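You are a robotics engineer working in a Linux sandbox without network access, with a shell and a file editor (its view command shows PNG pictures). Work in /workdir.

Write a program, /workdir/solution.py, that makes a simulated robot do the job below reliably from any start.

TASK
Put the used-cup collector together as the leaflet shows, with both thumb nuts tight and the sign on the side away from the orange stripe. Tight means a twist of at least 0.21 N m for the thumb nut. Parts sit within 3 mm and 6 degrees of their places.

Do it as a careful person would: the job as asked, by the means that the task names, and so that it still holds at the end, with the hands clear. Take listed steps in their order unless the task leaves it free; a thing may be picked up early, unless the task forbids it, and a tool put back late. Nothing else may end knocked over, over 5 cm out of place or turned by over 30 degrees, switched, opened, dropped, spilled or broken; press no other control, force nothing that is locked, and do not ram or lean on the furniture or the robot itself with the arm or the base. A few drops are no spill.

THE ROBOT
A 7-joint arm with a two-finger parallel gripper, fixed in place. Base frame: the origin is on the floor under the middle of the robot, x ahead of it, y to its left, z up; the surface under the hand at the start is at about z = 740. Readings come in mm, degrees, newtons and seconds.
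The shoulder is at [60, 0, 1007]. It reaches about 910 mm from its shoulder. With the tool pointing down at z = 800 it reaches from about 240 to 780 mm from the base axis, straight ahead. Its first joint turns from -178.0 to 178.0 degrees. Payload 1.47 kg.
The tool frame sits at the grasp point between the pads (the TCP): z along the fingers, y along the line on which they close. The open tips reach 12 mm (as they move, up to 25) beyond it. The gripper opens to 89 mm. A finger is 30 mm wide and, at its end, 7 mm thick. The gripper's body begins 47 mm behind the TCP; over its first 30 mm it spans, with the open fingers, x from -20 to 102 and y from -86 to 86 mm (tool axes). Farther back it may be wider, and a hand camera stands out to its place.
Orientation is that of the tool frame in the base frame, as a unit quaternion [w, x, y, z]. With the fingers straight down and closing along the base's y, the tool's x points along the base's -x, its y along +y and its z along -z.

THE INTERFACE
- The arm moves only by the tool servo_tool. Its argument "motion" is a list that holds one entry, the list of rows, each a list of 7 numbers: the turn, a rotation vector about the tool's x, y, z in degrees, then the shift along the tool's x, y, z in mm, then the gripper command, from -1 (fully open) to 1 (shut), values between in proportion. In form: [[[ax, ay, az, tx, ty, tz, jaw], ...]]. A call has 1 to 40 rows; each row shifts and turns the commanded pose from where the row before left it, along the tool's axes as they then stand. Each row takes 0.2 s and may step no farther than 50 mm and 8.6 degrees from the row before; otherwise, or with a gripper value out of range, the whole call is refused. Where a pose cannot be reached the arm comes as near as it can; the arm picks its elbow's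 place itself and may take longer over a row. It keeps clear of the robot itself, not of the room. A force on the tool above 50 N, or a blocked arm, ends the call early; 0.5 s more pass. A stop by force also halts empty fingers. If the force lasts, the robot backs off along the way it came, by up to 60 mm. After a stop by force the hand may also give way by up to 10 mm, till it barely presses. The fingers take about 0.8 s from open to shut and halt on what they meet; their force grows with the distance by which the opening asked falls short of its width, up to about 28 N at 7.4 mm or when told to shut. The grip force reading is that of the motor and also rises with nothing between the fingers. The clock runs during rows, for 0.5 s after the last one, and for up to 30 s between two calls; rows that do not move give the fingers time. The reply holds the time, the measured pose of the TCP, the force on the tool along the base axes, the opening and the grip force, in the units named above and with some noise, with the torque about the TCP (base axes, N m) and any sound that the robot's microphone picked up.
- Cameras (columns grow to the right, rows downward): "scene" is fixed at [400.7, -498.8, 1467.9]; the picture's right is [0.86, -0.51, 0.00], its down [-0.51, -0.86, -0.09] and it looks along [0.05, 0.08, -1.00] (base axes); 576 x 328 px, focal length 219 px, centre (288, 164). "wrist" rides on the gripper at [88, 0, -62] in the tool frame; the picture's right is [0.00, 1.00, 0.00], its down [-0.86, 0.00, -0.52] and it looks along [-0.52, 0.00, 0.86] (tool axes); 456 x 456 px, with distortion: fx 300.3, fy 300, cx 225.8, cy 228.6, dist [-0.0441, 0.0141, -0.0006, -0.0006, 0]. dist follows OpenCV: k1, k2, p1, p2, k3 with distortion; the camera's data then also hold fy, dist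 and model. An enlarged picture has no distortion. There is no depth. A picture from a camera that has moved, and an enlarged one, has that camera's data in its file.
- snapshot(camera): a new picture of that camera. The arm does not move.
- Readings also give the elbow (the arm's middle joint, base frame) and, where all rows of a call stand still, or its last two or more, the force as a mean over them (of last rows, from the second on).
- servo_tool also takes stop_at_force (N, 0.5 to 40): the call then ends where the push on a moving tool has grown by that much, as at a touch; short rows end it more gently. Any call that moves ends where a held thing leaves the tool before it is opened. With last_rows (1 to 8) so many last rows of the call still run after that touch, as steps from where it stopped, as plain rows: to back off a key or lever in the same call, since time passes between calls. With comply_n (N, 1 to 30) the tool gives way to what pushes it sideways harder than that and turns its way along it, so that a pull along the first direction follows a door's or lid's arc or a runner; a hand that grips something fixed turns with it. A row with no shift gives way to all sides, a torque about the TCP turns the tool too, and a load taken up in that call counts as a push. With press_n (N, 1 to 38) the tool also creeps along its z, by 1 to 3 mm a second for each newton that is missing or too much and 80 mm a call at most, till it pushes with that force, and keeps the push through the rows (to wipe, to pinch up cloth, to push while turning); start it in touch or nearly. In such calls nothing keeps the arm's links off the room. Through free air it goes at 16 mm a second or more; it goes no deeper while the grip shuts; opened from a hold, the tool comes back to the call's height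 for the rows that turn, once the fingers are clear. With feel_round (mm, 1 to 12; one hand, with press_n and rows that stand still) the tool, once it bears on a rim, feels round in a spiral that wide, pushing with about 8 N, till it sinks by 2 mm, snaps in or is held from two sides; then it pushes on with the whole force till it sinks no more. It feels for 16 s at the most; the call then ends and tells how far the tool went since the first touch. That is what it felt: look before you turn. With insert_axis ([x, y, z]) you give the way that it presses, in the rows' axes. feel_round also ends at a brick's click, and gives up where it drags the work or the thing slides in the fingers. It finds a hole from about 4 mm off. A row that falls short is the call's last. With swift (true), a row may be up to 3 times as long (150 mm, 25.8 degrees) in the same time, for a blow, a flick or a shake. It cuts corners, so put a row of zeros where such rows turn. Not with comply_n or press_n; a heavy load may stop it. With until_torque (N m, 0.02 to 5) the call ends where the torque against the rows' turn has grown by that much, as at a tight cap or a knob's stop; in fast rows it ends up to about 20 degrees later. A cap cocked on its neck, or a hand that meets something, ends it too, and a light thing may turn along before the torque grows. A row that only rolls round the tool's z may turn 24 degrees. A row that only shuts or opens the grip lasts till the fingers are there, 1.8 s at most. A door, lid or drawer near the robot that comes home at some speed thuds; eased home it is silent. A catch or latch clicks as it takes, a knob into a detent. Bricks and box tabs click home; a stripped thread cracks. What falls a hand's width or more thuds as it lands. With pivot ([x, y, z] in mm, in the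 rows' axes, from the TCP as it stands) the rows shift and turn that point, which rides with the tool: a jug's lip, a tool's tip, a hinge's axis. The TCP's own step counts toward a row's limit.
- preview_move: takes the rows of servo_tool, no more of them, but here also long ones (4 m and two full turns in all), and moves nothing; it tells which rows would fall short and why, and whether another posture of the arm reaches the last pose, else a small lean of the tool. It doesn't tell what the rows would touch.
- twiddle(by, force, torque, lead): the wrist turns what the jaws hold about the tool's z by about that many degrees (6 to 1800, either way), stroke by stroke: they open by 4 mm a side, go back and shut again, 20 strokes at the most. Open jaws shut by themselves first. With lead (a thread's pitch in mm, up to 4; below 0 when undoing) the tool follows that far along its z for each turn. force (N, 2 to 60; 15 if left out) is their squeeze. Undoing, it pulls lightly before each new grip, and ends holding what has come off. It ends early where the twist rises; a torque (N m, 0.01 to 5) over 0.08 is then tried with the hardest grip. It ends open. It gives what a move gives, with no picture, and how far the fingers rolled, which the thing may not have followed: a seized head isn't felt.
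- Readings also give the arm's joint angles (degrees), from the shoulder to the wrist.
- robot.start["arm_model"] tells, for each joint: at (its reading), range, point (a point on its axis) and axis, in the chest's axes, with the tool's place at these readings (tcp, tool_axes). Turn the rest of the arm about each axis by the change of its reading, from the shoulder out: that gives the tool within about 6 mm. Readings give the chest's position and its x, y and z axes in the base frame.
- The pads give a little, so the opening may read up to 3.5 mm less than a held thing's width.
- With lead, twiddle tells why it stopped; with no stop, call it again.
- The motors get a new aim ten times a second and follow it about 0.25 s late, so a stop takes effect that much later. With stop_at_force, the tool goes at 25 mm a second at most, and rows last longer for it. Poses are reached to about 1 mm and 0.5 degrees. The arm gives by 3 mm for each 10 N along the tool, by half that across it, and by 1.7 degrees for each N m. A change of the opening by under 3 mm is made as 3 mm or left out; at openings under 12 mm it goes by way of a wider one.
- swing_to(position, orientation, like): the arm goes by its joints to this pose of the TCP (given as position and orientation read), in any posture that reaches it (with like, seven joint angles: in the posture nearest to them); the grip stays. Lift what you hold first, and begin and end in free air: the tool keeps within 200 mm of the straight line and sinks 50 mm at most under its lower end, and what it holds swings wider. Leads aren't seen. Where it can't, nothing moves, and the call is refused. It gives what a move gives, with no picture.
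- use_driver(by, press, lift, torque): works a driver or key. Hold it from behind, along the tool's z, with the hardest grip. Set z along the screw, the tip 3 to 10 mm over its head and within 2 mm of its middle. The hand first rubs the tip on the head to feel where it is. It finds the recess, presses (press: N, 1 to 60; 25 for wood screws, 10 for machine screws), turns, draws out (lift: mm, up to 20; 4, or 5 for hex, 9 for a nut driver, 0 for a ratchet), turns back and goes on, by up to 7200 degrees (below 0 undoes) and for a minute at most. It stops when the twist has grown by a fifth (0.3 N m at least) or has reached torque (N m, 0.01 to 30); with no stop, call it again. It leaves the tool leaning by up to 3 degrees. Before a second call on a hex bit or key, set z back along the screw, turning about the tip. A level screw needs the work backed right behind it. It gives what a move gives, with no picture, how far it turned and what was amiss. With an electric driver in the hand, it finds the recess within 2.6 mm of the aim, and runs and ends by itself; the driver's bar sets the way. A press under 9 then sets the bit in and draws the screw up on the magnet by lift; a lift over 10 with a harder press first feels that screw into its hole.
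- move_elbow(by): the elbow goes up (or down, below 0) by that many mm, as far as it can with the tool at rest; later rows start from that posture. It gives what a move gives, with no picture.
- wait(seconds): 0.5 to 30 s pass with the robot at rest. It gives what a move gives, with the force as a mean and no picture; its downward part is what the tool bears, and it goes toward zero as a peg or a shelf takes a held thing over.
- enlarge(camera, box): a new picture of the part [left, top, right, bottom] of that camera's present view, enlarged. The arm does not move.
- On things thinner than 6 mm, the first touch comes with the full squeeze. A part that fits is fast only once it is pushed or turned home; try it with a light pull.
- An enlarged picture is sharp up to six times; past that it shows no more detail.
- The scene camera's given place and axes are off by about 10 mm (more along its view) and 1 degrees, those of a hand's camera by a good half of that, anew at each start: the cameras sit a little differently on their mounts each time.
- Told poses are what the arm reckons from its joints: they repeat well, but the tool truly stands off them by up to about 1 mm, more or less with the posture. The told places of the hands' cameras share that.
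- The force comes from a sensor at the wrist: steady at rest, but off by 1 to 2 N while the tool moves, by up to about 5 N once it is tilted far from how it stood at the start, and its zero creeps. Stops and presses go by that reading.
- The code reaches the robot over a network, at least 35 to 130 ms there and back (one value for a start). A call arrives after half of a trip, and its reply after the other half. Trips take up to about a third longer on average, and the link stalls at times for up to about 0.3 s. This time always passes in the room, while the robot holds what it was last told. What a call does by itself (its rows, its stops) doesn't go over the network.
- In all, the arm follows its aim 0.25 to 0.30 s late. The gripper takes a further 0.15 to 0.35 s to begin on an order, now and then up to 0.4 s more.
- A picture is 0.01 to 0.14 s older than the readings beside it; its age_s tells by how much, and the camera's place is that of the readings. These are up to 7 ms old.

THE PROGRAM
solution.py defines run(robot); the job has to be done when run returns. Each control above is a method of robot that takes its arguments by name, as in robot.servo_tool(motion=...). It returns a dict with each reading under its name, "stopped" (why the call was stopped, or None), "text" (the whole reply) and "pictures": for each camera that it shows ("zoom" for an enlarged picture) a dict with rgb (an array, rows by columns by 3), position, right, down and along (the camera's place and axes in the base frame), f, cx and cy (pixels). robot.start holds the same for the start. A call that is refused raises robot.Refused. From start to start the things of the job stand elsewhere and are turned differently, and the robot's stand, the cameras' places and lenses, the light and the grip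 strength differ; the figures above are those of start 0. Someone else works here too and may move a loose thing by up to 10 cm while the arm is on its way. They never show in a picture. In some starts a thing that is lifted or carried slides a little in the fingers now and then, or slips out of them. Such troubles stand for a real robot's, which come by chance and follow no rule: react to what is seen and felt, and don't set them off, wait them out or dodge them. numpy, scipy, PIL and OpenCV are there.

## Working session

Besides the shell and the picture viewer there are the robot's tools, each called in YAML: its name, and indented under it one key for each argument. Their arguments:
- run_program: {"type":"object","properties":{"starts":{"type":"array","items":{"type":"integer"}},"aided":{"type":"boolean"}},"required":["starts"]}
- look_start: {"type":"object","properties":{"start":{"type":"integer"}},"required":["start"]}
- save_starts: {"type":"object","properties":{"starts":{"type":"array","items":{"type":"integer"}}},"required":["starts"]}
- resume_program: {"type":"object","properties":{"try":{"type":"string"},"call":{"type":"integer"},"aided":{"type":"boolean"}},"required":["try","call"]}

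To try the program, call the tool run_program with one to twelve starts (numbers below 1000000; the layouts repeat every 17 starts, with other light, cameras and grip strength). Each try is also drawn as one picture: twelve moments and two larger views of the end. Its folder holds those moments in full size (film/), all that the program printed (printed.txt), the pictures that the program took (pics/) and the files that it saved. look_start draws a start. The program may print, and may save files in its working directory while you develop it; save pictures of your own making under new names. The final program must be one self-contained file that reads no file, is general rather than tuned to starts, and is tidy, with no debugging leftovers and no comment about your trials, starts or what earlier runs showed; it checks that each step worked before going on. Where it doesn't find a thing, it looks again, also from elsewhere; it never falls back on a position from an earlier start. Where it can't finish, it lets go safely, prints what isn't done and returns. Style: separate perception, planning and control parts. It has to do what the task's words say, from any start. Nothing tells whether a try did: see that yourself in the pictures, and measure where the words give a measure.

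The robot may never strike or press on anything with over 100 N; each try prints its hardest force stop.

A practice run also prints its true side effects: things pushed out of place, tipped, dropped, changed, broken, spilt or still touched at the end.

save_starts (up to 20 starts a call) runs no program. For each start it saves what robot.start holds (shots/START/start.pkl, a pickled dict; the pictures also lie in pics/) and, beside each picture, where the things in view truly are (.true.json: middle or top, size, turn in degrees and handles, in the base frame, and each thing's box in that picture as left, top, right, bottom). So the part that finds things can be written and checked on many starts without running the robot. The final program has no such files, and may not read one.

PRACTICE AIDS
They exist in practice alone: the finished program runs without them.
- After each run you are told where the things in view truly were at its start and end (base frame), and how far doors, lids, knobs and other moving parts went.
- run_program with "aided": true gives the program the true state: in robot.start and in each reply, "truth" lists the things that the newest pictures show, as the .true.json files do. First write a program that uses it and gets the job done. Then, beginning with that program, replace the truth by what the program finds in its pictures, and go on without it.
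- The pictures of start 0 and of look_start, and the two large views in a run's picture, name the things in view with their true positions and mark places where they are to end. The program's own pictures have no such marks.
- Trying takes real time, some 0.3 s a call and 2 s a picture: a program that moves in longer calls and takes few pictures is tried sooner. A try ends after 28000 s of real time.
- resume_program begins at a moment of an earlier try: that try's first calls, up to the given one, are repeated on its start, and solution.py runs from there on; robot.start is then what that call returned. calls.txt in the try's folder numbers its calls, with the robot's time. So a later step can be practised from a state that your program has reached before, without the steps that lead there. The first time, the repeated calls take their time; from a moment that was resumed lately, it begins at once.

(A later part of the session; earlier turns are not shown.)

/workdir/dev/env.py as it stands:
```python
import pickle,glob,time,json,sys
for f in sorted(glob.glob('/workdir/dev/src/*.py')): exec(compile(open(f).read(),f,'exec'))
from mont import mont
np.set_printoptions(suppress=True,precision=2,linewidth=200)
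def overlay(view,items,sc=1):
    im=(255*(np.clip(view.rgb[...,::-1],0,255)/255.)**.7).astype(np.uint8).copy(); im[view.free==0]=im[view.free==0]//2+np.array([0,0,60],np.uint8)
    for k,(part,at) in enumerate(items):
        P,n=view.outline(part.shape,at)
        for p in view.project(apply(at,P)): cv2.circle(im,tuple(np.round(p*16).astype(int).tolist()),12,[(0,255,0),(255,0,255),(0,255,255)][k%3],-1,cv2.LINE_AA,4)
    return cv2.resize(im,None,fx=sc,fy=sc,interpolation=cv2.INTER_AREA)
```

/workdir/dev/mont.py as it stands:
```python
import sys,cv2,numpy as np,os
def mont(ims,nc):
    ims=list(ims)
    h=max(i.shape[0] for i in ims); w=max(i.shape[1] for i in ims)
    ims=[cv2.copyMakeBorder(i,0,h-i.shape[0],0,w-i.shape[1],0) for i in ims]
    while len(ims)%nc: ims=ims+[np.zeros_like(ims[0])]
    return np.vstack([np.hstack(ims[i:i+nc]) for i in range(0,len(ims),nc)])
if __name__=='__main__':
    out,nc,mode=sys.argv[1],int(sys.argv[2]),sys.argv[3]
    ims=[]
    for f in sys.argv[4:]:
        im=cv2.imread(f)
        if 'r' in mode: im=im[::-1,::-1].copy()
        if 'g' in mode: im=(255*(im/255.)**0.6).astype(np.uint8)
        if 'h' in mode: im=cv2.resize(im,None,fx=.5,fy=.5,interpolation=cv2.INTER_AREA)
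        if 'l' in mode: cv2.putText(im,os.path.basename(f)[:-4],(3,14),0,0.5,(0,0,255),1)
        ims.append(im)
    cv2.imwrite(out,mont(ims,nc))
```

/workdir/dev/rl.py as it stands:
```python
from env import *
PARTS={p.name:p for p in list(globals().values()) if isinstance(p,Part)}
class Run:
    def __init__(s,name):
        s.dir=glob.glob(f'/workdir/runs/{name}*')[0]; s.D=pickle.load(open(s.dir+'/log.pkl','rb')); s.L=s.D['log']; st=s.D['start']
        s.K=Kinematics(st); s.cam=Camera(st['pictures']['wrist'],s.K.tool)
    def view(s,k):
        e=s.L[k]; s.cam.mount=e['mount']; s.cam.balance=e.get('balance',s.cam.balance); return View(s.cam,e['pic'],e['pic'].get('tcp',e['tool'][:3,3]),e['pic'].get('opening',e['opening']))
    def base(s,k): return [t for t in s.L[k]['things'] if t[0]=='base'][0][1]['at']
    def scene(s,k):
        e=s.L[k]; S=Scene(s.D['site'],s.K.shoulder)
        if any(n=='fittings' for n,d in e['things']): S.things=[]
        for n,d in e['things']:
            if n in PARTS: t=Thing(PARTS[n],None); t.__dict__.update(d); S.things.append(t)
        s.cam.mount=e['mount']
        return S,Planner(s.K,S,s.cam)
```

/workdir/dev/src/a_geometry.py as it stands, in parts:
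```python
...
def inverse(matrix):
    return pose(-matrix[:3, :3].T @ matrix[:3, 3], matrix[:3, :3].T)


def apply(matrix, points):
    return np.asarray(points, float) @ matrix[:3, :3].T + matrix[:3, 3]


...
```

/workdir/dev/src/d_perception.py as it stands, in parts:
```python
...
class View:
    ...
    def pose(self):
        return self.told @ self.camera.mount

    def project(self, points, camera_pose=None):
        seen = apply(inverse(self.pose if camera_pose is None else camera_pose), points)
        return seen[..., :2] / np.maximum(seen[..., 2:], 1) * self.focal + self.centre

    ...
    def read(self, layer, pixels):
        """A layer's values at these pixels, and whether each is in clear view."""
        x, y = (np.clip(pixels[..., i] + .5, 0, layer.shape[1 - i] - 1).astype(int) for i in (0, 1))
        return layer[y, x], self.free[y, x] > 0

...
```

```bash
cd /workdir/runs/035_start113; ls | head -20; cat printed.txt | cut -c1-300; grep -vE "search:|examined:" notes.txt | sed -n '60,200p' | cut -c1-210
```

```text
calls.txt
calls_full.txt
film
film.png
log.pkl
n002.png
n003.png
n004.png
n005.png
n007.png
n008.png
n009.png
n011.png
n013.png
n015.png
n016.png
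n018.png
n019.png
n020.png
n022.png
Trying again: the arm was stopped on its way (the held thing left the tool; the commanded pose is now the measured one).
Trying again: the sign does not go in.
The collector is put together.
real 1856 s, cpu 229 s
94/342 collector: base m0.83 e0.83 v0.91 at[-0.2 -0.1 -0. ] tilt0.0 [-0.17 -0.06 -0.01 -0.   -0.    0.  ]
95/346 locate: thumb nut m0.81 e0.81 v1.00 at[ -55.3 -225.7   -0. ] tilt0.7
96/351 before grasp: thumb nut m0.60 e0.60 v1.00 at[ -55.3 -225.     0. ] tilt0.1 [  0.     0.    27.77   0.   180.     0.  ]
97/354 grip: 30.00 [-0.1  0.3  0. ]
98/358 in hand: thumb nut m0.80 e0.80 v0.69 at[ -56.1 -224.8   39.3] tilt0.1 [-0.06  0.25 -0.   -0.17  0.12  0.  ] 30.00 [ 0.   0.4 -0.4]
99/363 in hand: thumb nut m0.71 e0.71 v0.68 at[  -0.5 -146.9  184.9] tilt0.1 [-0.05  0.01  0.06 -0.01  0.03  0.  ] 30.00 [-0.2  0.3  0. ]
100/363 carrier: base m0.04 e0.88 v0.02 at[-0.   0.4  0. ] tilt0.0 [-0.02  0.38  0.   -0.   -0.   -0.  ]
101/363 whole: base m0.36 e0.52 v0.21 at[-0.1  0.7  0. ] tilt0.0
102/365 lowered: [ 0.11  0.08  7.89  0.05  0.1  90.16] stopped in row 4: the force on the tool  [-0.1  0.6 -0.5] [-0.09 -0.04  0.02]
103/366 searched: [-0.12  0.75 -0.81 -0.35  0.07 90.16] stopped in row 2: it sank and bears agai
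104/370 fitted: thumb nut m0.52 e0.52 v0.94 at[   0.2 -146.7  158. ] tilt1.0 [ 0.23  0.3   0.46  0.26 -0.99  0.  ]
105/370 done: thumb nut
106/374 collector: base m0.82 e0.82 v0.90 at[-0.5 -0.3 -0. ] tilt0.0 [-0.48 -0.32 -0.02 -0.   -0.   -0.01]
107/378 locate: thumb nut m0.84 e0.84 v1.00 at[-136.6 -333.8   -0.2] tilt0.8
108/383 before grasp: thumb nut m0.72 e0.72 v1.00 at[-136.  -332.6    0.3] tilt0.2 [ -3.09   0.    27.5    0.   170.     0.  ]
109/386 grip: 29.60 [0.2 0.2 0.2]
110/390 in hand: thumb nut m0.83 e0.83 v0.68 at[-136.5 -332.1   40.2] tilt0.4 [-0.1   0.23  0.17 -0.09  0.31  0.  ] 29.60 [-0.3  0.3 -0.6]
111/395 in hand: thumb nut m0.82 e0.82 v0.67 at[ -0.1 146.8 184.9] tilt0.3 [-0.03 -0.01  0.02  0.04 -0.01  0.  ] 29.60 [-0.1  0.4 -0.1]
112/395 carrier: base m0.42 e0.84 v0.43 at[-0.6  0.   0.1] tilt0.0 [-0.64  0.02  0.09  0.03 -0.01  0.05]
113/397 lowered: [  0.29  -0.04   0.39   0.08   0.01 179.84] stopped in row 5: the force on the tool  [ 0.1 -0.4  1.1] [ 0.06 -0.07  0.01]
114/401 fitted: thumb nut m0.68 e0.68 v1.00 at[ -0.6 146.9 157.7] tilt0.2 [ 0.23  0.01  0.    0.12 -0.03 -0.  ]
115/401 done: thumb nut
116/408 turned: thumb nut m0.58 e0.58 v1.00 at[ -0.8 146.8 154.5] tilt0.1 2.50  gap 4.53
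117/416 turned: thumb nut m0.63 e0.63 v1.00 at[ -0.8 146.8 151.5] tilt0.1 2.50  gap 1.50
118/424 turned: thumb nut m0.69 e0.69 v1.00 at[  -0.1 -147.   155. ] tilt0.1 2.50  gap 5.02
119/432 turned: thumb nut m0.63 e0.63 v1.00 at[  -0.2 -147.1  151.9] tilt0.1 2.50  gap 1.94
120/440 turned: thumb nut m0.58 e0.58 v1.00 at[  -0.2 -146.7  151.1] tilt0.2 0.75  gap 1.13
121/448 turned: thumb nut m0.66 e0.66 v1.00 at[  -0.  -146.7  150.6] tilt0.2 2.50 the twist at the wrist rose to the torque asked for gap 0.61
122/456 turned: thumb nut m0.66 e0.66 v1.00 at[ -0.4 146.7 150.7] tilt0.1 2.50 the twist at the wrist rose to the torque asked for gap 0.65
123/464 turned: thumb nut m0.63 e0.63 v1.00 at[  -0.1 -147.   150.6] tilt0.1 2.50 the twist at the wrist rose to the torque asked for gap 0.61
124/469 collector: base m0.82 e0.82 v0.91 at[-0.4 -0.1 -0. ] tilt0.0 [-0.39 -0.1  -0.03  0.   -0.    0.03]
125/473 locate: drain funnel m0.98 e0.98 v1.00 at[ -30.1 -315.6   -0.6] tilt0.8
126/478 before grasp: drain funnel m0.87 e0.87 v1.00 at[ -31.4 -314.7    0.1] tilt0.0 [  0.     0.    74.33   0.   180.     0.  ]
127/481 grip: 58.00 [-0.1  0.4  0. ]
128/485 in hand: drain funnel m0.85 e0.85 v0.77 at[ -32.1 -314.8   40. ] tilt0.0 [ 0.06  0.27  0.01 -0.19  0.06  0.  ] 58.00 [-0.3  0.5 -1.1]
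129/490 in hand: drain funnel m0.81 e0.81 v0.77 at[  0.7  -0.1 184.9] tilt0.1 [ 0.02  0.   -0.03 -0.05  0.   -0.  ] 58.00 [-0.1 -0.1 -0.7]
130/490 carrier: top plate m0.59 e0.74 v0.41 at[  0.2  -0.2 144.5] tilt0.2 [-0.11 -0.08  0.06 -0.02 -0.04 -0.04]
131/492 lowered: [   0.21   -0.14   -0.43    0.01    0.02 -120.05] None [-1.6  1.4  3.2] [ 0.03 -0.05  0.01]
132/496 fitted: drain funnel m0.93 e0.93 v1.00 at[  0.4  -0.1 128.2] tilt0.2 [ 0.25 -0.   -0.35  0.   -0.01  0.  ]
133/496 done: drain funnel
134/500 collector: base m0.83 e0.83 v0.98 at[-0.3 -0.2 -0. ] tilt0.0 [-0.3  -0.24 -0.02 -0.    0.    0.05]
135/504 locate: strainer m0.82 e0.82 v1.00 at[  95.3 -348.8   -0.5] tilt0.6
136/509 before grasp: strainer m0.75 e0.75 v0.89 at[  94.6 -348.3    0. ] tilt0.1 [  0.     0.    37.04   0.   180.     0.  ]
137/512 grip: 12.80 [ 0.   0.4 -0.2]
138/516 in hand: strainer m0.72 e0.72 v0.60 at[  94.1 -348.    40. ] tilt0.1 [ 0.08  0.24 -0.13  0.05 -0.05 -0.  ] 12.80 [-0.5  0.4 -0.5]
139/521 in hand: strainer m0.76 e0.76 v0.62 at[  0.1  -0.8 216.5] tilt0.1 [ 0.01  0.01  0.01 -0.04 -0.02 -0.  ] 12.80 [ 0.   0.3 -0.6]
140/521 carrier: drain funnel m0.87 e0.87 v0.59 at[  0.5   0.5 128.6] tilt0.1 [ 0.33  0.66  0.09 -0.05 -0.02  0.  ]
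141/523 lowered: [  0.84   0.23  -0.52  -0.08  -0.23 104.86] None [-1.   1.3  3.2] [-0.02  0.01  0.01]
142/527 fitted: strainer m0.81 e0.81 v0.72 at[  1.4   0.2 187.1] tilt0.2 [ 0.77 -0.27 -0.47 -0.27 -0.17 -0.  ]
143/527 done: strainer
144/531 collector: base m0.83 e0.83 v0.97 at[-0.4 -0.4 -0. ] tilt0.0 [-0.37 -0.38 -0.03  0.    0.    0.07]
145/535 locate: sign m0.88 e0.88 v0.86 at[ -94.8 -334.9   -1.1] tilt1.3
146/540 before grasp: sign m0.92 e0.92 v0.96 at[ -95.  -330.4   -0. ] tilt1.4 [   0.      0.    104.65  127.28 -127.28   -0.  ]
147/543 grip: 4.00 [-0.1  0.5 -0.3]
148/547 in hand: sign m0.91 e0.91 v0.51 at[ -94.7 -330.2   42.2] tilt1.3 [-0.06  0.14  2.35 -0.27  0.37 -0.44] 4.00 [ 0.2  0.1 -0.6]
149/551 in hand: sign m0.88 e0.88 v0.51 at[ 45.1  -0.2 182. ] tilt0.2 [-0.04 -0.09 -0.36 -0.05  0.22 -0.16] 4.00 [ 0.1  0.4 -0.5]
150/551 carrier: top plate m0.47 e0.67 v0.35 at[  0.2  -0.  144.3] tilt0.2 [-0.1   0.07 -0.14  0.04 -0.01  0.02]
151/553 lowered: [  0.98  -1.13  26.25  -0.1   -0.32 179.91] stopped in row 3: the force on the tool  [-0.7  0.3  0.8] [ 0.    0.1  -0.01]
152/554 searched: [  0.91  -0.94  23.36  -0.3    1.1  178.67] None
153/557 in hand: sign m0.83 e0.83 v0.52 at[ 44.9   4.2 175.9] tilt0.6 [ 0.01 -0.05  0.07 -0.04  0.03  0.24] 4.00 [-0.2  0.4 -0.7]
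154/557 carrier: top plate m0.41 e0.60 v0.31 at[  0.2  -0.1 144.4] tilt0.2 [-0.11 -0.02 -0.02  0.02  0.01  0.02]
155/559 lowered: [   0.13    4.19   22.51   -0.01    1.18 -178.72] stopped in row 3: the force on the tool  [-1.   0.4  0.7] [-0.04  0.06 -0.01]
156/560 searched: [   1.02    3.99   20.54    0.14    2.49 -179.46] None
157/563 in hand: sign m0.81 e0.81 v0.52 at[ 44.6  -4.1 177.2] tilt0.8 [-0.01 -0.09 -0.47  0.04  0.13 -0.09] 4.00 [ 0.1  0.3 -0.8]
158/563 carrier: top plate m0.46 e0.62 v0.36 at[  0.4  -0.2 144.4] tilt0.2 [ 0.02 -0.08 -0.03  0.02 -0.01  0.04]
159/565 lowered: [  0.16  -4.18  19.45  -0.22   1.01 179.92] stopped in row 3: the force on the tool  [-0.1  0.4  0.1] [-0.07  0.03  0.01]
160/566 searched: [ -0.68  -7.16  17.58  -0.26   2.35 178.27] None
161/567 TROUBLE: the sign does not go in
162/573 in hand: sign m0.88 e0.88 v0.53 at[ -94.4 -331.2   40. ] tilt1.4 [-0.02  0.15 -0.61  0.14  0.13 -0.12] 4.00 [ 0.1  0.1 -0.7]
163/576 lowered: [  0.58  -1.98  24.82   0.35  -0.34 179.79] stopped in row 3: the force on the tool  [-0.6  1.1 -0.4] [0.01 0.06 0.  ]
164/577 searched: [  3.49  -1.07  23.82   0.98  -1.18 179.53] None
165/583 collector: base m0.84 e0.84 v0.94 at[-0.1 -0.1 -0. ] tilt0.0 [-0.14 -0.1  -0.04  0.    0.    0.05]
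173/616 before grasp: sign m0.97 e0.97 v1.00 at[ -96.9 -466.    28.5] tilt78.2 [   0.      5.33  103.23  110.4  -110.4    29.58]
174/619 grip: 4.00 [-0.3  0.6 -0.6]
175/623 in hand: sign m0.84 e0.84 v0.66 at[ -95.3 -465.8   68. ] tilt77.9 [0.   0.35 0.4  0.12 0.39 0.43] 4.00 [-0.4  0.5 -0.4]
176/632 in hand: sign m0.82 e0.82 v0.66 at[ 43.9   0.3 183.9] tilt0.6 [-0.02  0.04  1.48  0.28  0.1   0.01] 4.00 [ 0.   0.5 -0.5]
177/632 carrier: top plate m0.23 e0.83 v0.14 at[ -0.    0.4 144.5] tilt0.2 [-0.36  0.52  0.02 -0.01 -0.01  0.06]
178/632 whole: base m0.79 e0.79 v0.30 at[-0.4  0.4 -0.3] tilt0.1
179/634 lowered: [-0.57  0.38 12.63  0.   -0.14  0.02] stopped in row 4: the force on the tool  [-0.4  0.7 -0.3] [-0.07 -0.03  0.08]
180/635 searched: [-1.51  0.12 -1.16 -0.96  0.58 -0.2 ] stopped in row 2: it sank and bears agai
181/639 fitted: sign m0.94 e0.94 v0.80 at[ 45.1   0.7 149. ] tilt1.8 [-0.29  0.78 -1.31 -0.32 -1.96 -0.07]
182/639 done: sign
183/645 straight: sign m0.87 e0.87 v0.81 at[ 45.2   0.5 150. ] tilt1.8 -1.97 [-0.2   0.61 -0.34 -0.15 -1.97 -0.14]
```

View /workdir/runs/035_start113/film.png

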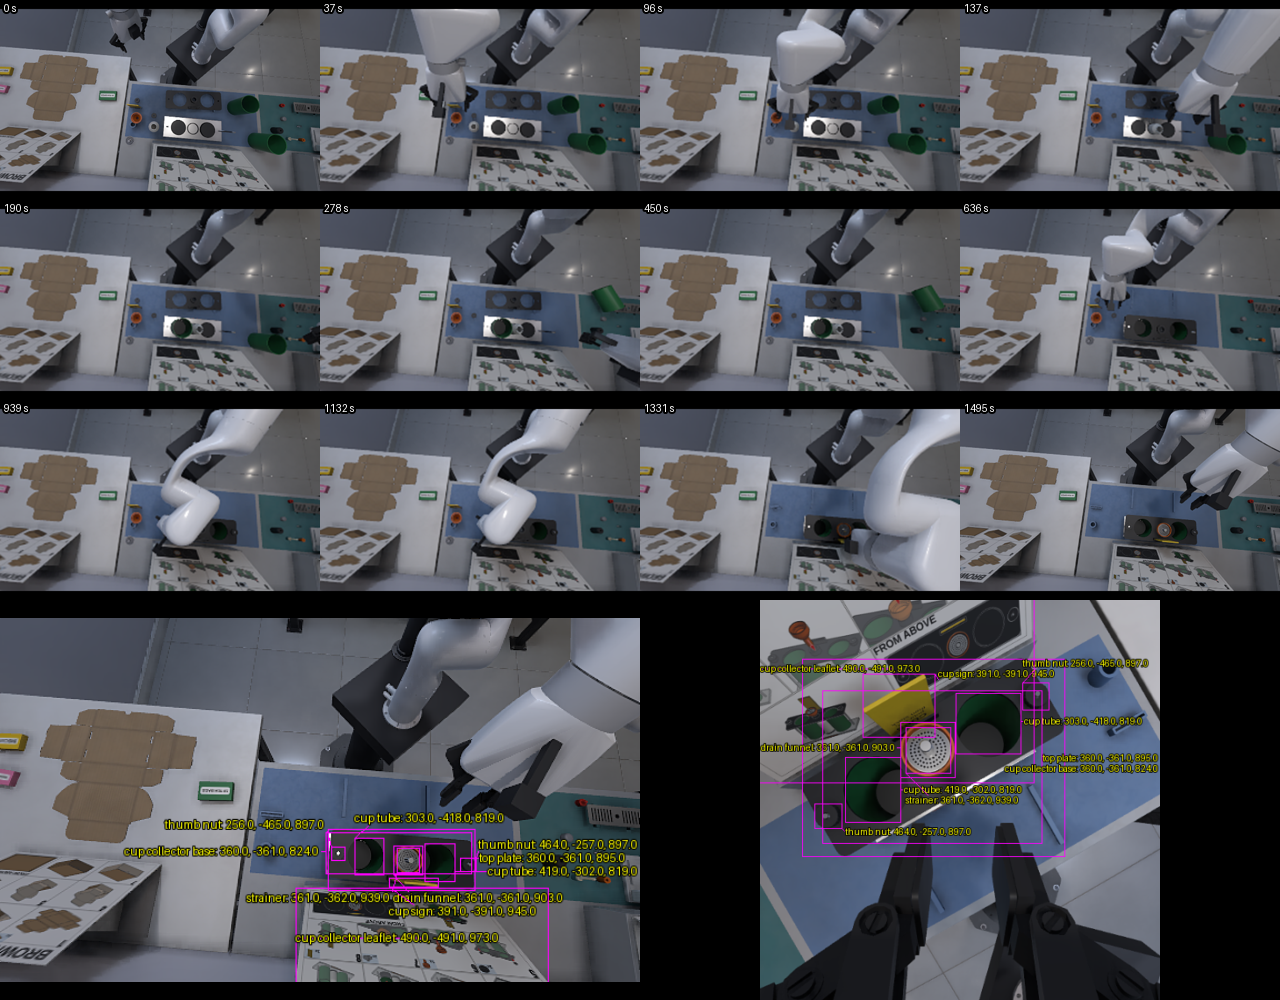

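```bash
cd /workdir/runs/035_start113; sed -n '1,60p' notes.txt | grep -E "tube|TROUBLE|dropped" | cut -c1-200; grep -E "^(543|544|545|55[0-6]|57[4-8]) " calls_full.txt | cut -c1-520; python ../../dev/mont.py /tmp/m.png 4 1 n146.png n148.png n149.png n153.png n157.png n162.png n176.png n181.png
```

```text
1/44 things: 9 [('fittings', [-0.0, 0.0, -0.0, 0.0, 0.0, 0.0]), ('leaflet', [87.0, -0.0, 100.0, 0.0, 36.0, 0.0]), ('base', [0.0, 0.0, 0.0, 0.0, 0.0, 0.0]), ('top plate', [-166.0, -1.0, 9.0, -0.0, 0.0,
15/87 locate: cup tube m0.76 e0.84 v1.00 at[-143.6  251.2    0.8] tilt0.1
16/92 before grasp: cup tube m0.84 e0.84 v0.90 at[-143.3  251.1    0.5] tilt0.2 [  0.    44.5  126.65   0.   180.     0.  ]
18/99 in hand: cup tube m0.79 e0.79 v0.57 at[-142.9  252.7   39.7] tilt0.7 [ 0.18  1.36 -0.97  0.23  0.61  0.57] 5.20 [-0.1  0.  -1. ]
19/104 in hand: cup tube m0.80 e0.80 v0.58 at[ -0.6 -83.2  38.1] tilt0.5 [ 0.11 -0.06 -5.84 -0.16 -0.31  0.32] 5.20 [ 0.   0.1 -1.2]
22/110 fitted: cup tube m0.92 e0.92 v0.83 at[ -0.2 -81.4  14.1] tilt0.2 [-0.25  0.43  0.13  0.12  0.11  0.  ]
23/110 done: cup tube
26/114 still there: cup tube m0.89 e0.89 v0.70 at[  0.2 -82.   14.1] tilt0.3
27/118 locate: cup tube m0.86 e0.86 v0.99 at[ 38.1 363.6   0.2] tilt0.1
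28/123 before grasp: cup tube m0.84 e0.84 v0.90 at[ 38.3 363.9   0.1] tilt0.1 [  0.    44.5  126.65   0.   180.     0.  ]
30/130 in hand: cup tube m0.75 e0.75 v0.57 at[ 36.6 362.5  39. ] tilt0.4 [ 0.1   0.94 -0.36  0.18  0.13  0.3 ] 5.20 [ 0.  0. -1.]
31/131 TROUBLE: the arm was stopped on its way (the held thing left the tool; the commanded pose is now the measured one)
32/134 dropped: cup tube [ 63.03 176.03 307.71]
35/140 still there: cup tube m0.90 e0.90 v0.85 at[  0.3 -81.9  14. ] tilt0.3
36/156 search: cup tube m0.25 e0.25 v0.96 at[ 27.9 439.8  17.4] tilt22.4 m0.24 e0.24 v0.87 at[ 25.6 349.9  51.3] tilt48.5 m0.17 e0.17 v0.86 at[ 90.7 424.   55.1] tilt78.5
40/172 search: cup tube m0.09 e0.18 v0.79 at[-7.7 83.6 10.7] tilt2.0 m0.01 e0.35 v0.80 at[-14.2  82.2  -0.3] tilt19.1 m0.01 e0.16 v0.85 at[ 33.5 207.6  -2. ] tilt11.2
44/188 search: cup tube m0.50 e0.50 v0.97 at[-51.2 440.8  54.3] tilt94.3 m0.44 e0.44 v0.97 at[ 79.8 423.1  59.1] tilt85.7 m0.41 e0.41 v0.97 at[-50.6 426.1  59.3] tilt94.3
48/200 examined: cup tube m0.40 e0.40 v0.94 at[-68.9 437.6  53.6] tilt78.2
51/212 examined: cup tube m0.39 e0.39 v0.94 at[-65.9 419.5  44.5] tilt79.0
54/224 examined: cup tube m0.40 e0.40 v0.94 at[-67.7 424.8  50.2] tilt78.6
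57/240 search: cup tube m0.18 e0.22 v0.87 at[-31.9  46.8 145.4] tilt65.5 m0.17 e0.20 v0.86 at[-67.3  -0.2 100.2] tilt33.2 m0.17 e0.18 v0.84 at[ -7.4 -63.7 196.3] tilt104.8
61/256 search: cup tube m0.29 e0.29 v0.98 at[-132.6  511.7   45.1] tilt90.2 m0.27 e0.49 v0.95 at[-266.2  486.3   42.1] tilt90.4 m0.22 e0.22 v0.97 at[-92.9 440.8  45.9] tilt73.3
65/268 examined: cup tube m0.26 e0.26 v0.94 at[-134.4  510.9   56.3] tilt90.8
68/280 examined: cup tube m0.87 e0.87 v0.94 at[-154.9  554.7   45.4] tilt90.0
71/285 before grasp: cup tube m0.81 e0.81 v0.86 at[-146.   555.9   45.7] tilt90.0 [   3.64   44.5   126.01 -177.27    0.     31.26]
73/292 in hand: cup tube m0.82 e0.82 v0.52 at[-146.2  555.8   84.6] tilt89.9 [-0.1  -0.67 -0.6   0.    0.   -0.15] 6.00 [-0.1  0.7 -1.6]
74/297 in hand: cup tube m0.86 e0.86 v0.55 at[-0.3 85.  42. ] tilt1.4 [-0.09 -0.71 -2.04  0.27  1.55  0.27] 6.00 [-0.4  0.3 -0.8]
78/303 fitted: cup tube m0.85 e0.85 v0.85 at[ 0.4 82.6 13.5] tilt0.3 [ 0.45  0.62 -0.47  0.14  0.26 -0.  ]
79/303 done: cup tube
82/308 still there: cup tube m0.90 e0.90 v0.70 at[  0.1 -82.   14. ] tilt0.3
83/308 still there: cup tube m0.91 e0.91 v0.65 at[ 0.5 82.3 14.1] tilt0.3
543 servo_tool {'rows': 2, 'sum': [0.0, 0.0, 0.0, 0.0, 0.0, 0.0], 'jaw': np.float64(1.0)} -> [60.6, -529.4, 845.5] [-0.1, 0.5, -0.3] [-0.08, -0.03, 0.0] 4.0 23.5 ["joints allow a turn about the tool's z of: [170.0, -260.0]"]
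544 servo_tool {'rows': 4, 'sum': [0.0, 0.0, -0.0, -0.09, 0.35, -15.0], 'jaw': np.float64(1.0)} -> [60.9, -529.6, 860.7] [-0.1, 0.3, -0.6] [-0.06, -0.03, 0.0] 4.0 23.8 ["joints allow a turn about the tool's z of: [140.0, -230.0]"]
545 servo_tool {'rows': 3, 'sum': [-0.0, 0.0, -0.0, -0.15, 0.58, -24.99], 'jaw': np.float64(1.0)} -> [61.3, -529.0, 885.1] [-0.1, 0.3, -0.7] [-0.04, -0.03, 0.0] 4.0 23.3 ["joints allow a turn about the tool's z of: [140.0, -230.0]"]
550 wait {'seconds': 0.5} -> [392.2, -392.4, 1025.6] [0.1, 0.4, -0.5] [-0.08, 0.01, 0.0] 4.0 23.9 []
551 enlarge {'camera': 'wrist', 'box': [85, 116, 379, 410]} -> 
552 servo_tool {'rows': 3, 'sum': [-0.06, -0.18, -0.18, 0.08, -0.08, 13.77], 'jaw': np.float64(1.0)} -> [392.3, -394.1, 1020.6] [-2.0, 1.1, 12.4] [0.26, -0.19, 0.05] 4.0 23.3 ["joints allow a turn about the tool's z of: [270.0, -80.0]"]
553 servo_tool {'stop_at_force': 5, 'rows': 6, 'sum': [0.0, -0.0, 0.0, 0.16, -0.08, 21.0], 'jaw': np.float64(1.0)} -> [391.8, -394.4, 1020.0] [-0.7, 0.3, 0.8] [0.0, 0.1, -0.01] 4.0 23.8 stopped in row 3: the force on the tool changed by as much as was asked; the commanded pose now lies on the row's line, as far along as the tool got ["joints allow a turn about the tool's z of: [270.0, -80.0]"]
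554 servo_tool {'press_n': 8, 'feel_round': 4, 'insert_axis': [0.007759411989248699, -0.0036215293914446133, 0.9999633373536528], 'rows': 2, 'sum': [0.0, 0.0, 0.0, 0.0, 0.0, 0.0], 'jaw': np.float64(1.0)} -> [392.9, -392.9, 1017.1] [-5.1, -2.1, 7.9] [-0.11, 0.33, 0.06] 4.0 23.7 ["joints allow a turn about the tool's z of: [270.0, -80.0]", 'the tool went since the first touch: [0.6, 0.7, -3.0]']
555 servo_tool {'rows': 1, 'sum': [0.17, 0.71, -1.33, -0.45, -0.57, -8.65], 'jaw': np.float64(1.0)} -> [394.9, -390.0, 1019.4] [0.1, 0.1, -0.7] [-0.03, -0.01, 0.0] 4.0 24.2 ["joints allow a turn about the tool's z of: [270.0, -80.0]"]
556 wait {'seconds': 0.5} -> [394.7, -390.0, 1019.4] [-0.2, 0.4, -0.7] [-0.03, -0.01, -0.01] 4.0 23.3 []
574 servo_tool {'rows': 1, 'sum': [0.14, -0.13, -0.12, 0.06, 0.05, 9.39], 'jaw': np.float64(1.0)} -> [61.2, -528.8, 875.3] [-0.5, 0.3, 0.0] [-0.07, -0.09, 0.01] 4.0 23.3 ["joints allow a turn about the tool's z of: [350.0, -40.0]"]
575 servo_tool {'rows': 3, 'sum': [-0.0, 0.0, 0.0, 0.1, 0.22, 11.0], 'jaw': np.float64(1.0)} -> [61.5, -530.9, 870.4] [0.0, 1.9, 9.0] [0.31, -0.16, 0.04] 4.0 23.9 ["joints allow a turn about the tool's z of: [350.0, -40.0]"]
576 servo_tool {'stop_at_force': 5, 'rows': 6, 'sum': [-0.0, -0.0, 0.0, 0.21, 0.46, 22.99], 'jaw': np.float64(1.0)} -> [60.2, -532.0, 869.3] [-0.6, 1.1, -0.4] [0.01, 0.06, 0.0] 4.0 23.3 stopped in row 3: the force on the tool changed by as much as was asked; the commanded pose now lies on the row's line, as far along as the tool got ["joints allow a turn about the tool's z of: [350.0, -40.0]"]
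577 servo_tool {'press_n': 8, 'feel_round': 4, 'insert_axis': [0.008974849689310609, 0.019942934117808273, 0.9997608371335538], 'rows': 2, 'sum': [0.0, 0.0, 0.0, 0.0, 0.0, 0.0], 'jaw': np.float64(1.0)} -> [62.7, -534.6, 868.2] [-1.5, 4.3, 8.1] [0.57, -0.07, -0.04] 4.4 23.7 ["joints allow a turn about the tool's z of: [340.0, -40.0]", 'the tool went since the first touch: [1.8, -1.6, -0.8]']
578 servo_tool {'rows': 2, 'sum': [0.0, 0.0, 0.0, 0.0, 0.0, 0.0], 'jaw': np.float64(0.37)} -> [61.8, -534.2, 868.3] [-0.2, 0.3, -0.2] [-0.06, -0.05, 0.01] 28.0 0.1 ["joints allow a turn about the tool's z of: [340.0, -40.0]"]
```

View /tmp/m.png

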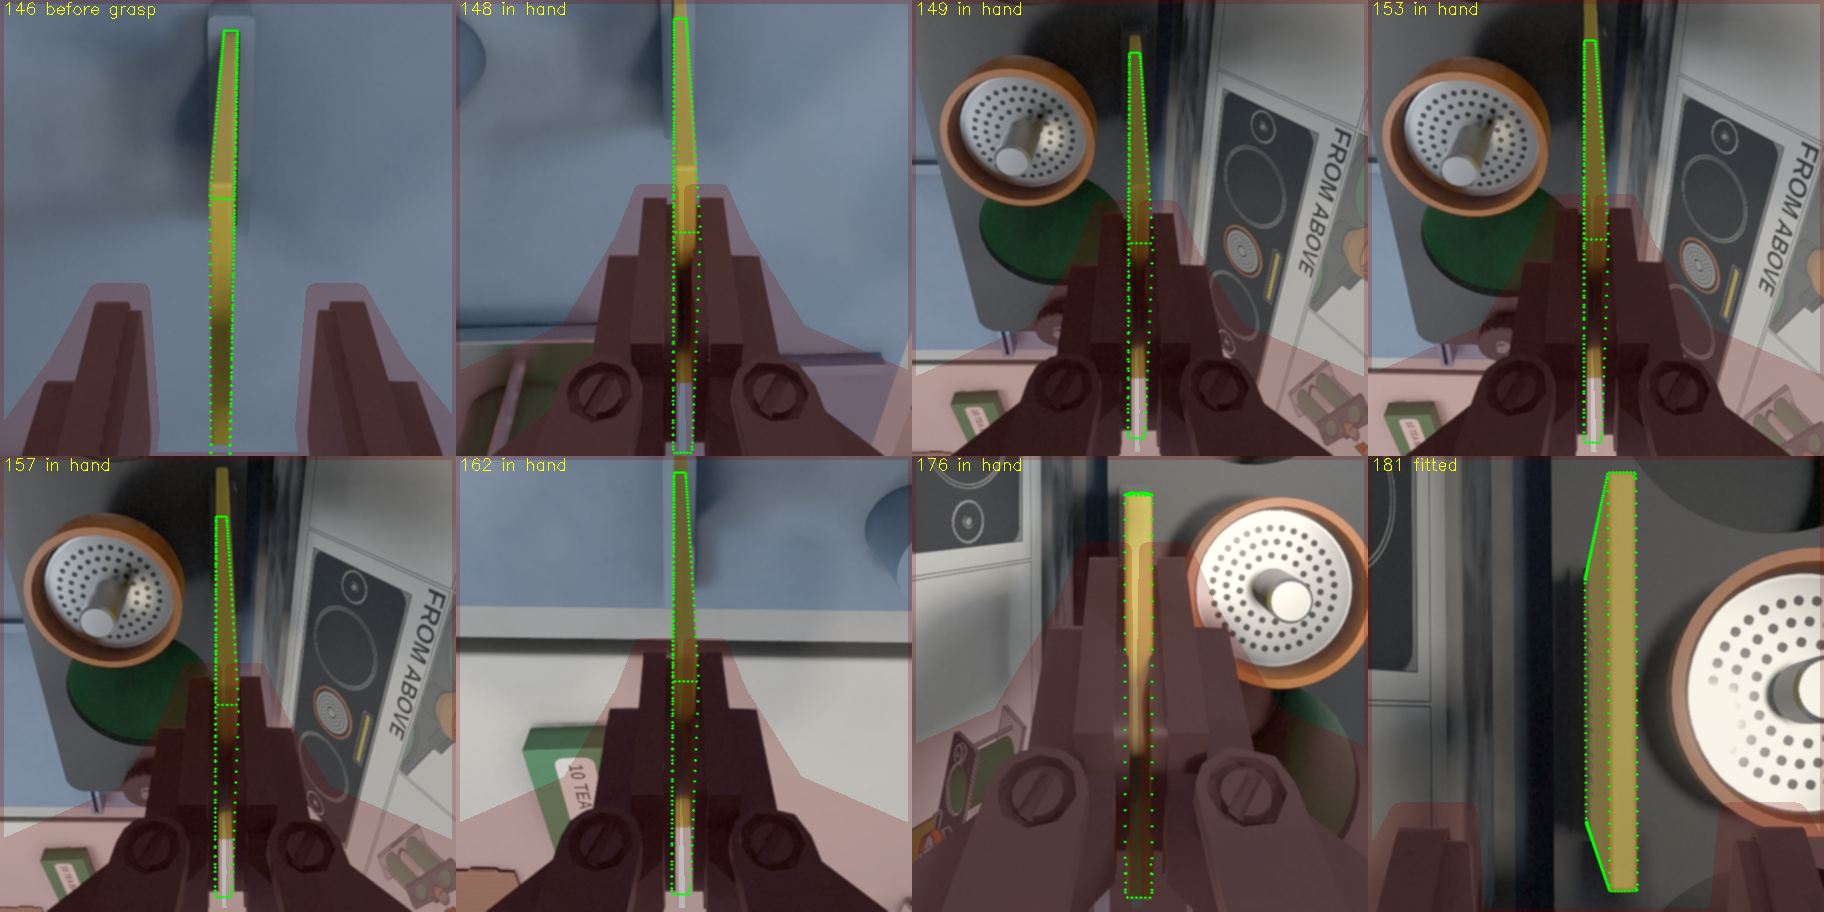

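```bash
cd /workdir/runs/035_start113; sed -n '126,134p' calls.txt | cut -c1-200; grep -E "^(10[0-2]|131|548|549) " calls_full.txt | cut -c1-260;  sed -n '99,103p' calls.txt | cut -c1-200; cd /workdir/dev; cat > t20.py <<'EOF'
from rl import *
import matplotlib; matplotlib.use('Agg'); import matplotlib.pyplot as plt
items=[]
for d in sorted(glob.glob('/workdir/runs/035_*')):
    R=Run(d.split('/')[-1])
    for k,e in enumerate(R.L):
        if e['tag']=='in hand' and e['items'][0][0]=='sign' and e['grip']==0: items.append((R,k))
print(len(items))
fig,ax=plt.subplots(8,3,figsize=(18,13)); ax=ax.ravel()
for a,(R,k) in zip(ax,items):
    v=R.view(k); at=R.L[k]['items'][0][1]; eye=apply(inverse(at),v.pose[:3,3]); s=np.sign(eye[1])
    C=np.array([(0,s*30,0),(0,s*30,110),(0,-s*30,110)]); ang=lambda p:np.degrees(np.arctan2(s*(eye[1]-p[...,1]),eye[2]-p[...,2]))
    A=np.arange(10,80,.1); r=np.interp(A,ang(C),np.linalg.norm(C-eye,axis=1))
    P=np.c_[0*A,eye[1]-s*r*np.sin(np.radians(A)),eye[2]-r*np.cos(np.radians(A))]
    px=v.project(apply(at,P)); c=v.read(v.rgb,px)[0]+4; ok=((px>0)&(px<456)).all(1)
    a.plot(A[ok],np.log(c[ok,1]/c[ok,2]),'y'); a.plot(A[ok],np.log(c[ok,1])/3-.5,'k',lw=.7)
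    for x in ang(C): a.axvline(x,c='g',lw=.6)
    a.set_title(R.dir[-3:]+' %d'%k,fontsize=8,pad=1); a.set_xlim(10,80)
plt.tight_layout(); plt.savefig('/tmp/m.png',dpi=90)
EOF
python t20.py
```

```text
126 202.3 s servo_tool
127 203.7 s servo_tool
128 205.0 s servo_tool
129 206.1 s wait
130 206.2 s enlarge
131 209.2 s swing_to
132 210.3 s wait
133 211.4 s wait
134 211.5 s enlarge
100 servo_tool {'rows': 4, 'sum': [0.0, -0.0, -0.0, 14.89, -32.79, -71.43], 'jaw': np.float64(1.0)} -> [443.6, -63.6, 978.2] [-0.2, -0.3, -1.1] [0.06, -0.07, 0.01] 5.2 25.5 ["joints allow a turn about the tool's z of: [300.0, -60.0]"]
101 swing_to {'position': [279.4, -397.3, 1054.6], 'like': [-60.8, -4.8, 0.0, 107.7, -0.6, 77.3, -75.1]} -> [279.0, -397.5, 1054.6] [0.0, 0.3, -1.1] [-0.09, 0.0, 0.0] 5.2 25.2 []
102 servo_tool {'rows': 7, 'sum': [0.01, -0.0, 0.0, 19.39, 69.85, 142.69], 'jaw': np.float64(1.0)} -> [314.6, -460.6, 911.6] [-0.1, 0.2, -0.8] [-0.07, -0.02, 0.01] 5.2 25.5 ["joints allow a turn about the tool's z of: [260.0, -100.0]"]
131 swing_to {'position': [429.4, -344.6, 1151.3], 'like': [-43.0, 8.7, 0.0, 75.8, -0.1, 95.7, -57.7]} -> [526.6, -284.3, 1051.1] [-3.0, -2.2, 2.7] [0.18, -0.33, -0.04] 0.0 21.0 the held thing left the tool; the commanded pose is now the measured one []
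548 swing_to {'position': [426.9, -433.6, 1132.8], 'like': [-49.6, 22.8, 0.0, 59.4, -0.3, 97.6, -95.1]} -> [427.6, -433.6, 1133.1] [0.0, -0.1, -0.6] [0.0, -0.02, 0.0] 4.0 23.0 []
549 servo_tool {'rows': 5, 'sum': [0.01, 0.0, -0.0, 5.38, -53.61, 107.06], 'jaw': np.float64(1.0)} -> [392.1, -392.3, 1025.9] [-0.1, 0.5, -0.2] [-0.08, -0.02, 0.0] 4.0 23.8 ["joints allow a turn about the tool's z of: [270.0, -80.0]"]
99 163.8 s enlarge
100 166.0 s servo_tool
101 167.8 s swing_to
102 169.8 s servo_tool
103 170.9 s waitTraceback (most recent call last):
  File "/workdir/dev/t20.py", line 2, in <module>
    import matplotlib; matplotlib.use('Agg'); import matplotlib.pyplot as plt
    ^^^^^^^^^^^^^^^^^
ModuleNotFoundError: No module named 'matplotlib'
```

```bash
cd /workdir/dev; cat > t20.py <<'EOF'
from rl import *
items=[]
for d in sorted(glob.glob('/workdir/runs/035_*')):
    R=Run(d.split('/')[-1])
    for k,e in enumerate(R.L):
        if e['tag']=='in hand' and e['items'][0][0]=='sign' and e['grip']==0: items.append((R,k))
print(len(items))
im=np.full((7*150,3*580,3),255,np.uint8)
for n,(R,k) in enumerate(items):
    a=im[n//3*150:n//3*150+150,n%3*580:n%3*580+580]
    v=R.view(k); at=R.L[k]['items'][0][1]; eye=apply(inverse(at),v.pose[:3,3]); s=np.sign(eye[1])
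    C=np.array([(0,s*30,0),(0,s*30,110),(0,-s*30,110)]); ang=lambda p:np.degrees(np.arctan2(s*(eye[1]-p[...,1]),eye[2]-p[...,2]))
    A=np.arange(10,80,.1); r=np.interp(A,ang(C),np.linalg.norm(C-eye,axis=1))
    P=np.c_[0*A,eye[1]-s*r*np.sin(np.radians(A)),eye[2]-r*np.cos(np.radians(A))]
    px=v.project(apply(at,P)); c=v.read(v.rgb,px)[0]+4; ok=((px>0)&(px<456)).all(1)
    X_=lambda A:(A-10)*8
    for y,col in ((120-80*np.log(c[:,1]/c[:,2]),(0,140,255)),(145-35*np.log(c[:,1]/5),(0,0,0))):
        cv2.polylines(a,[np.c_[X_(A),y][ok].astype(np.int32)],False,col,1,cv2.LINE_AA)
    cv2.line(a,(0,120),(579,120),(200,200,200))
    for x in ang(C): cv2.line(a,(int(X_(x)),0),(int(X_(x)),149),(0,180,0))
    cv2.putText(a,R.dir[-3:]+' %d'%k,(3,14),0,.5,(255,0,0))
cv2.imwrite('/tmp/m.png',im)
EOF
python t20.py
```

```text
23
```

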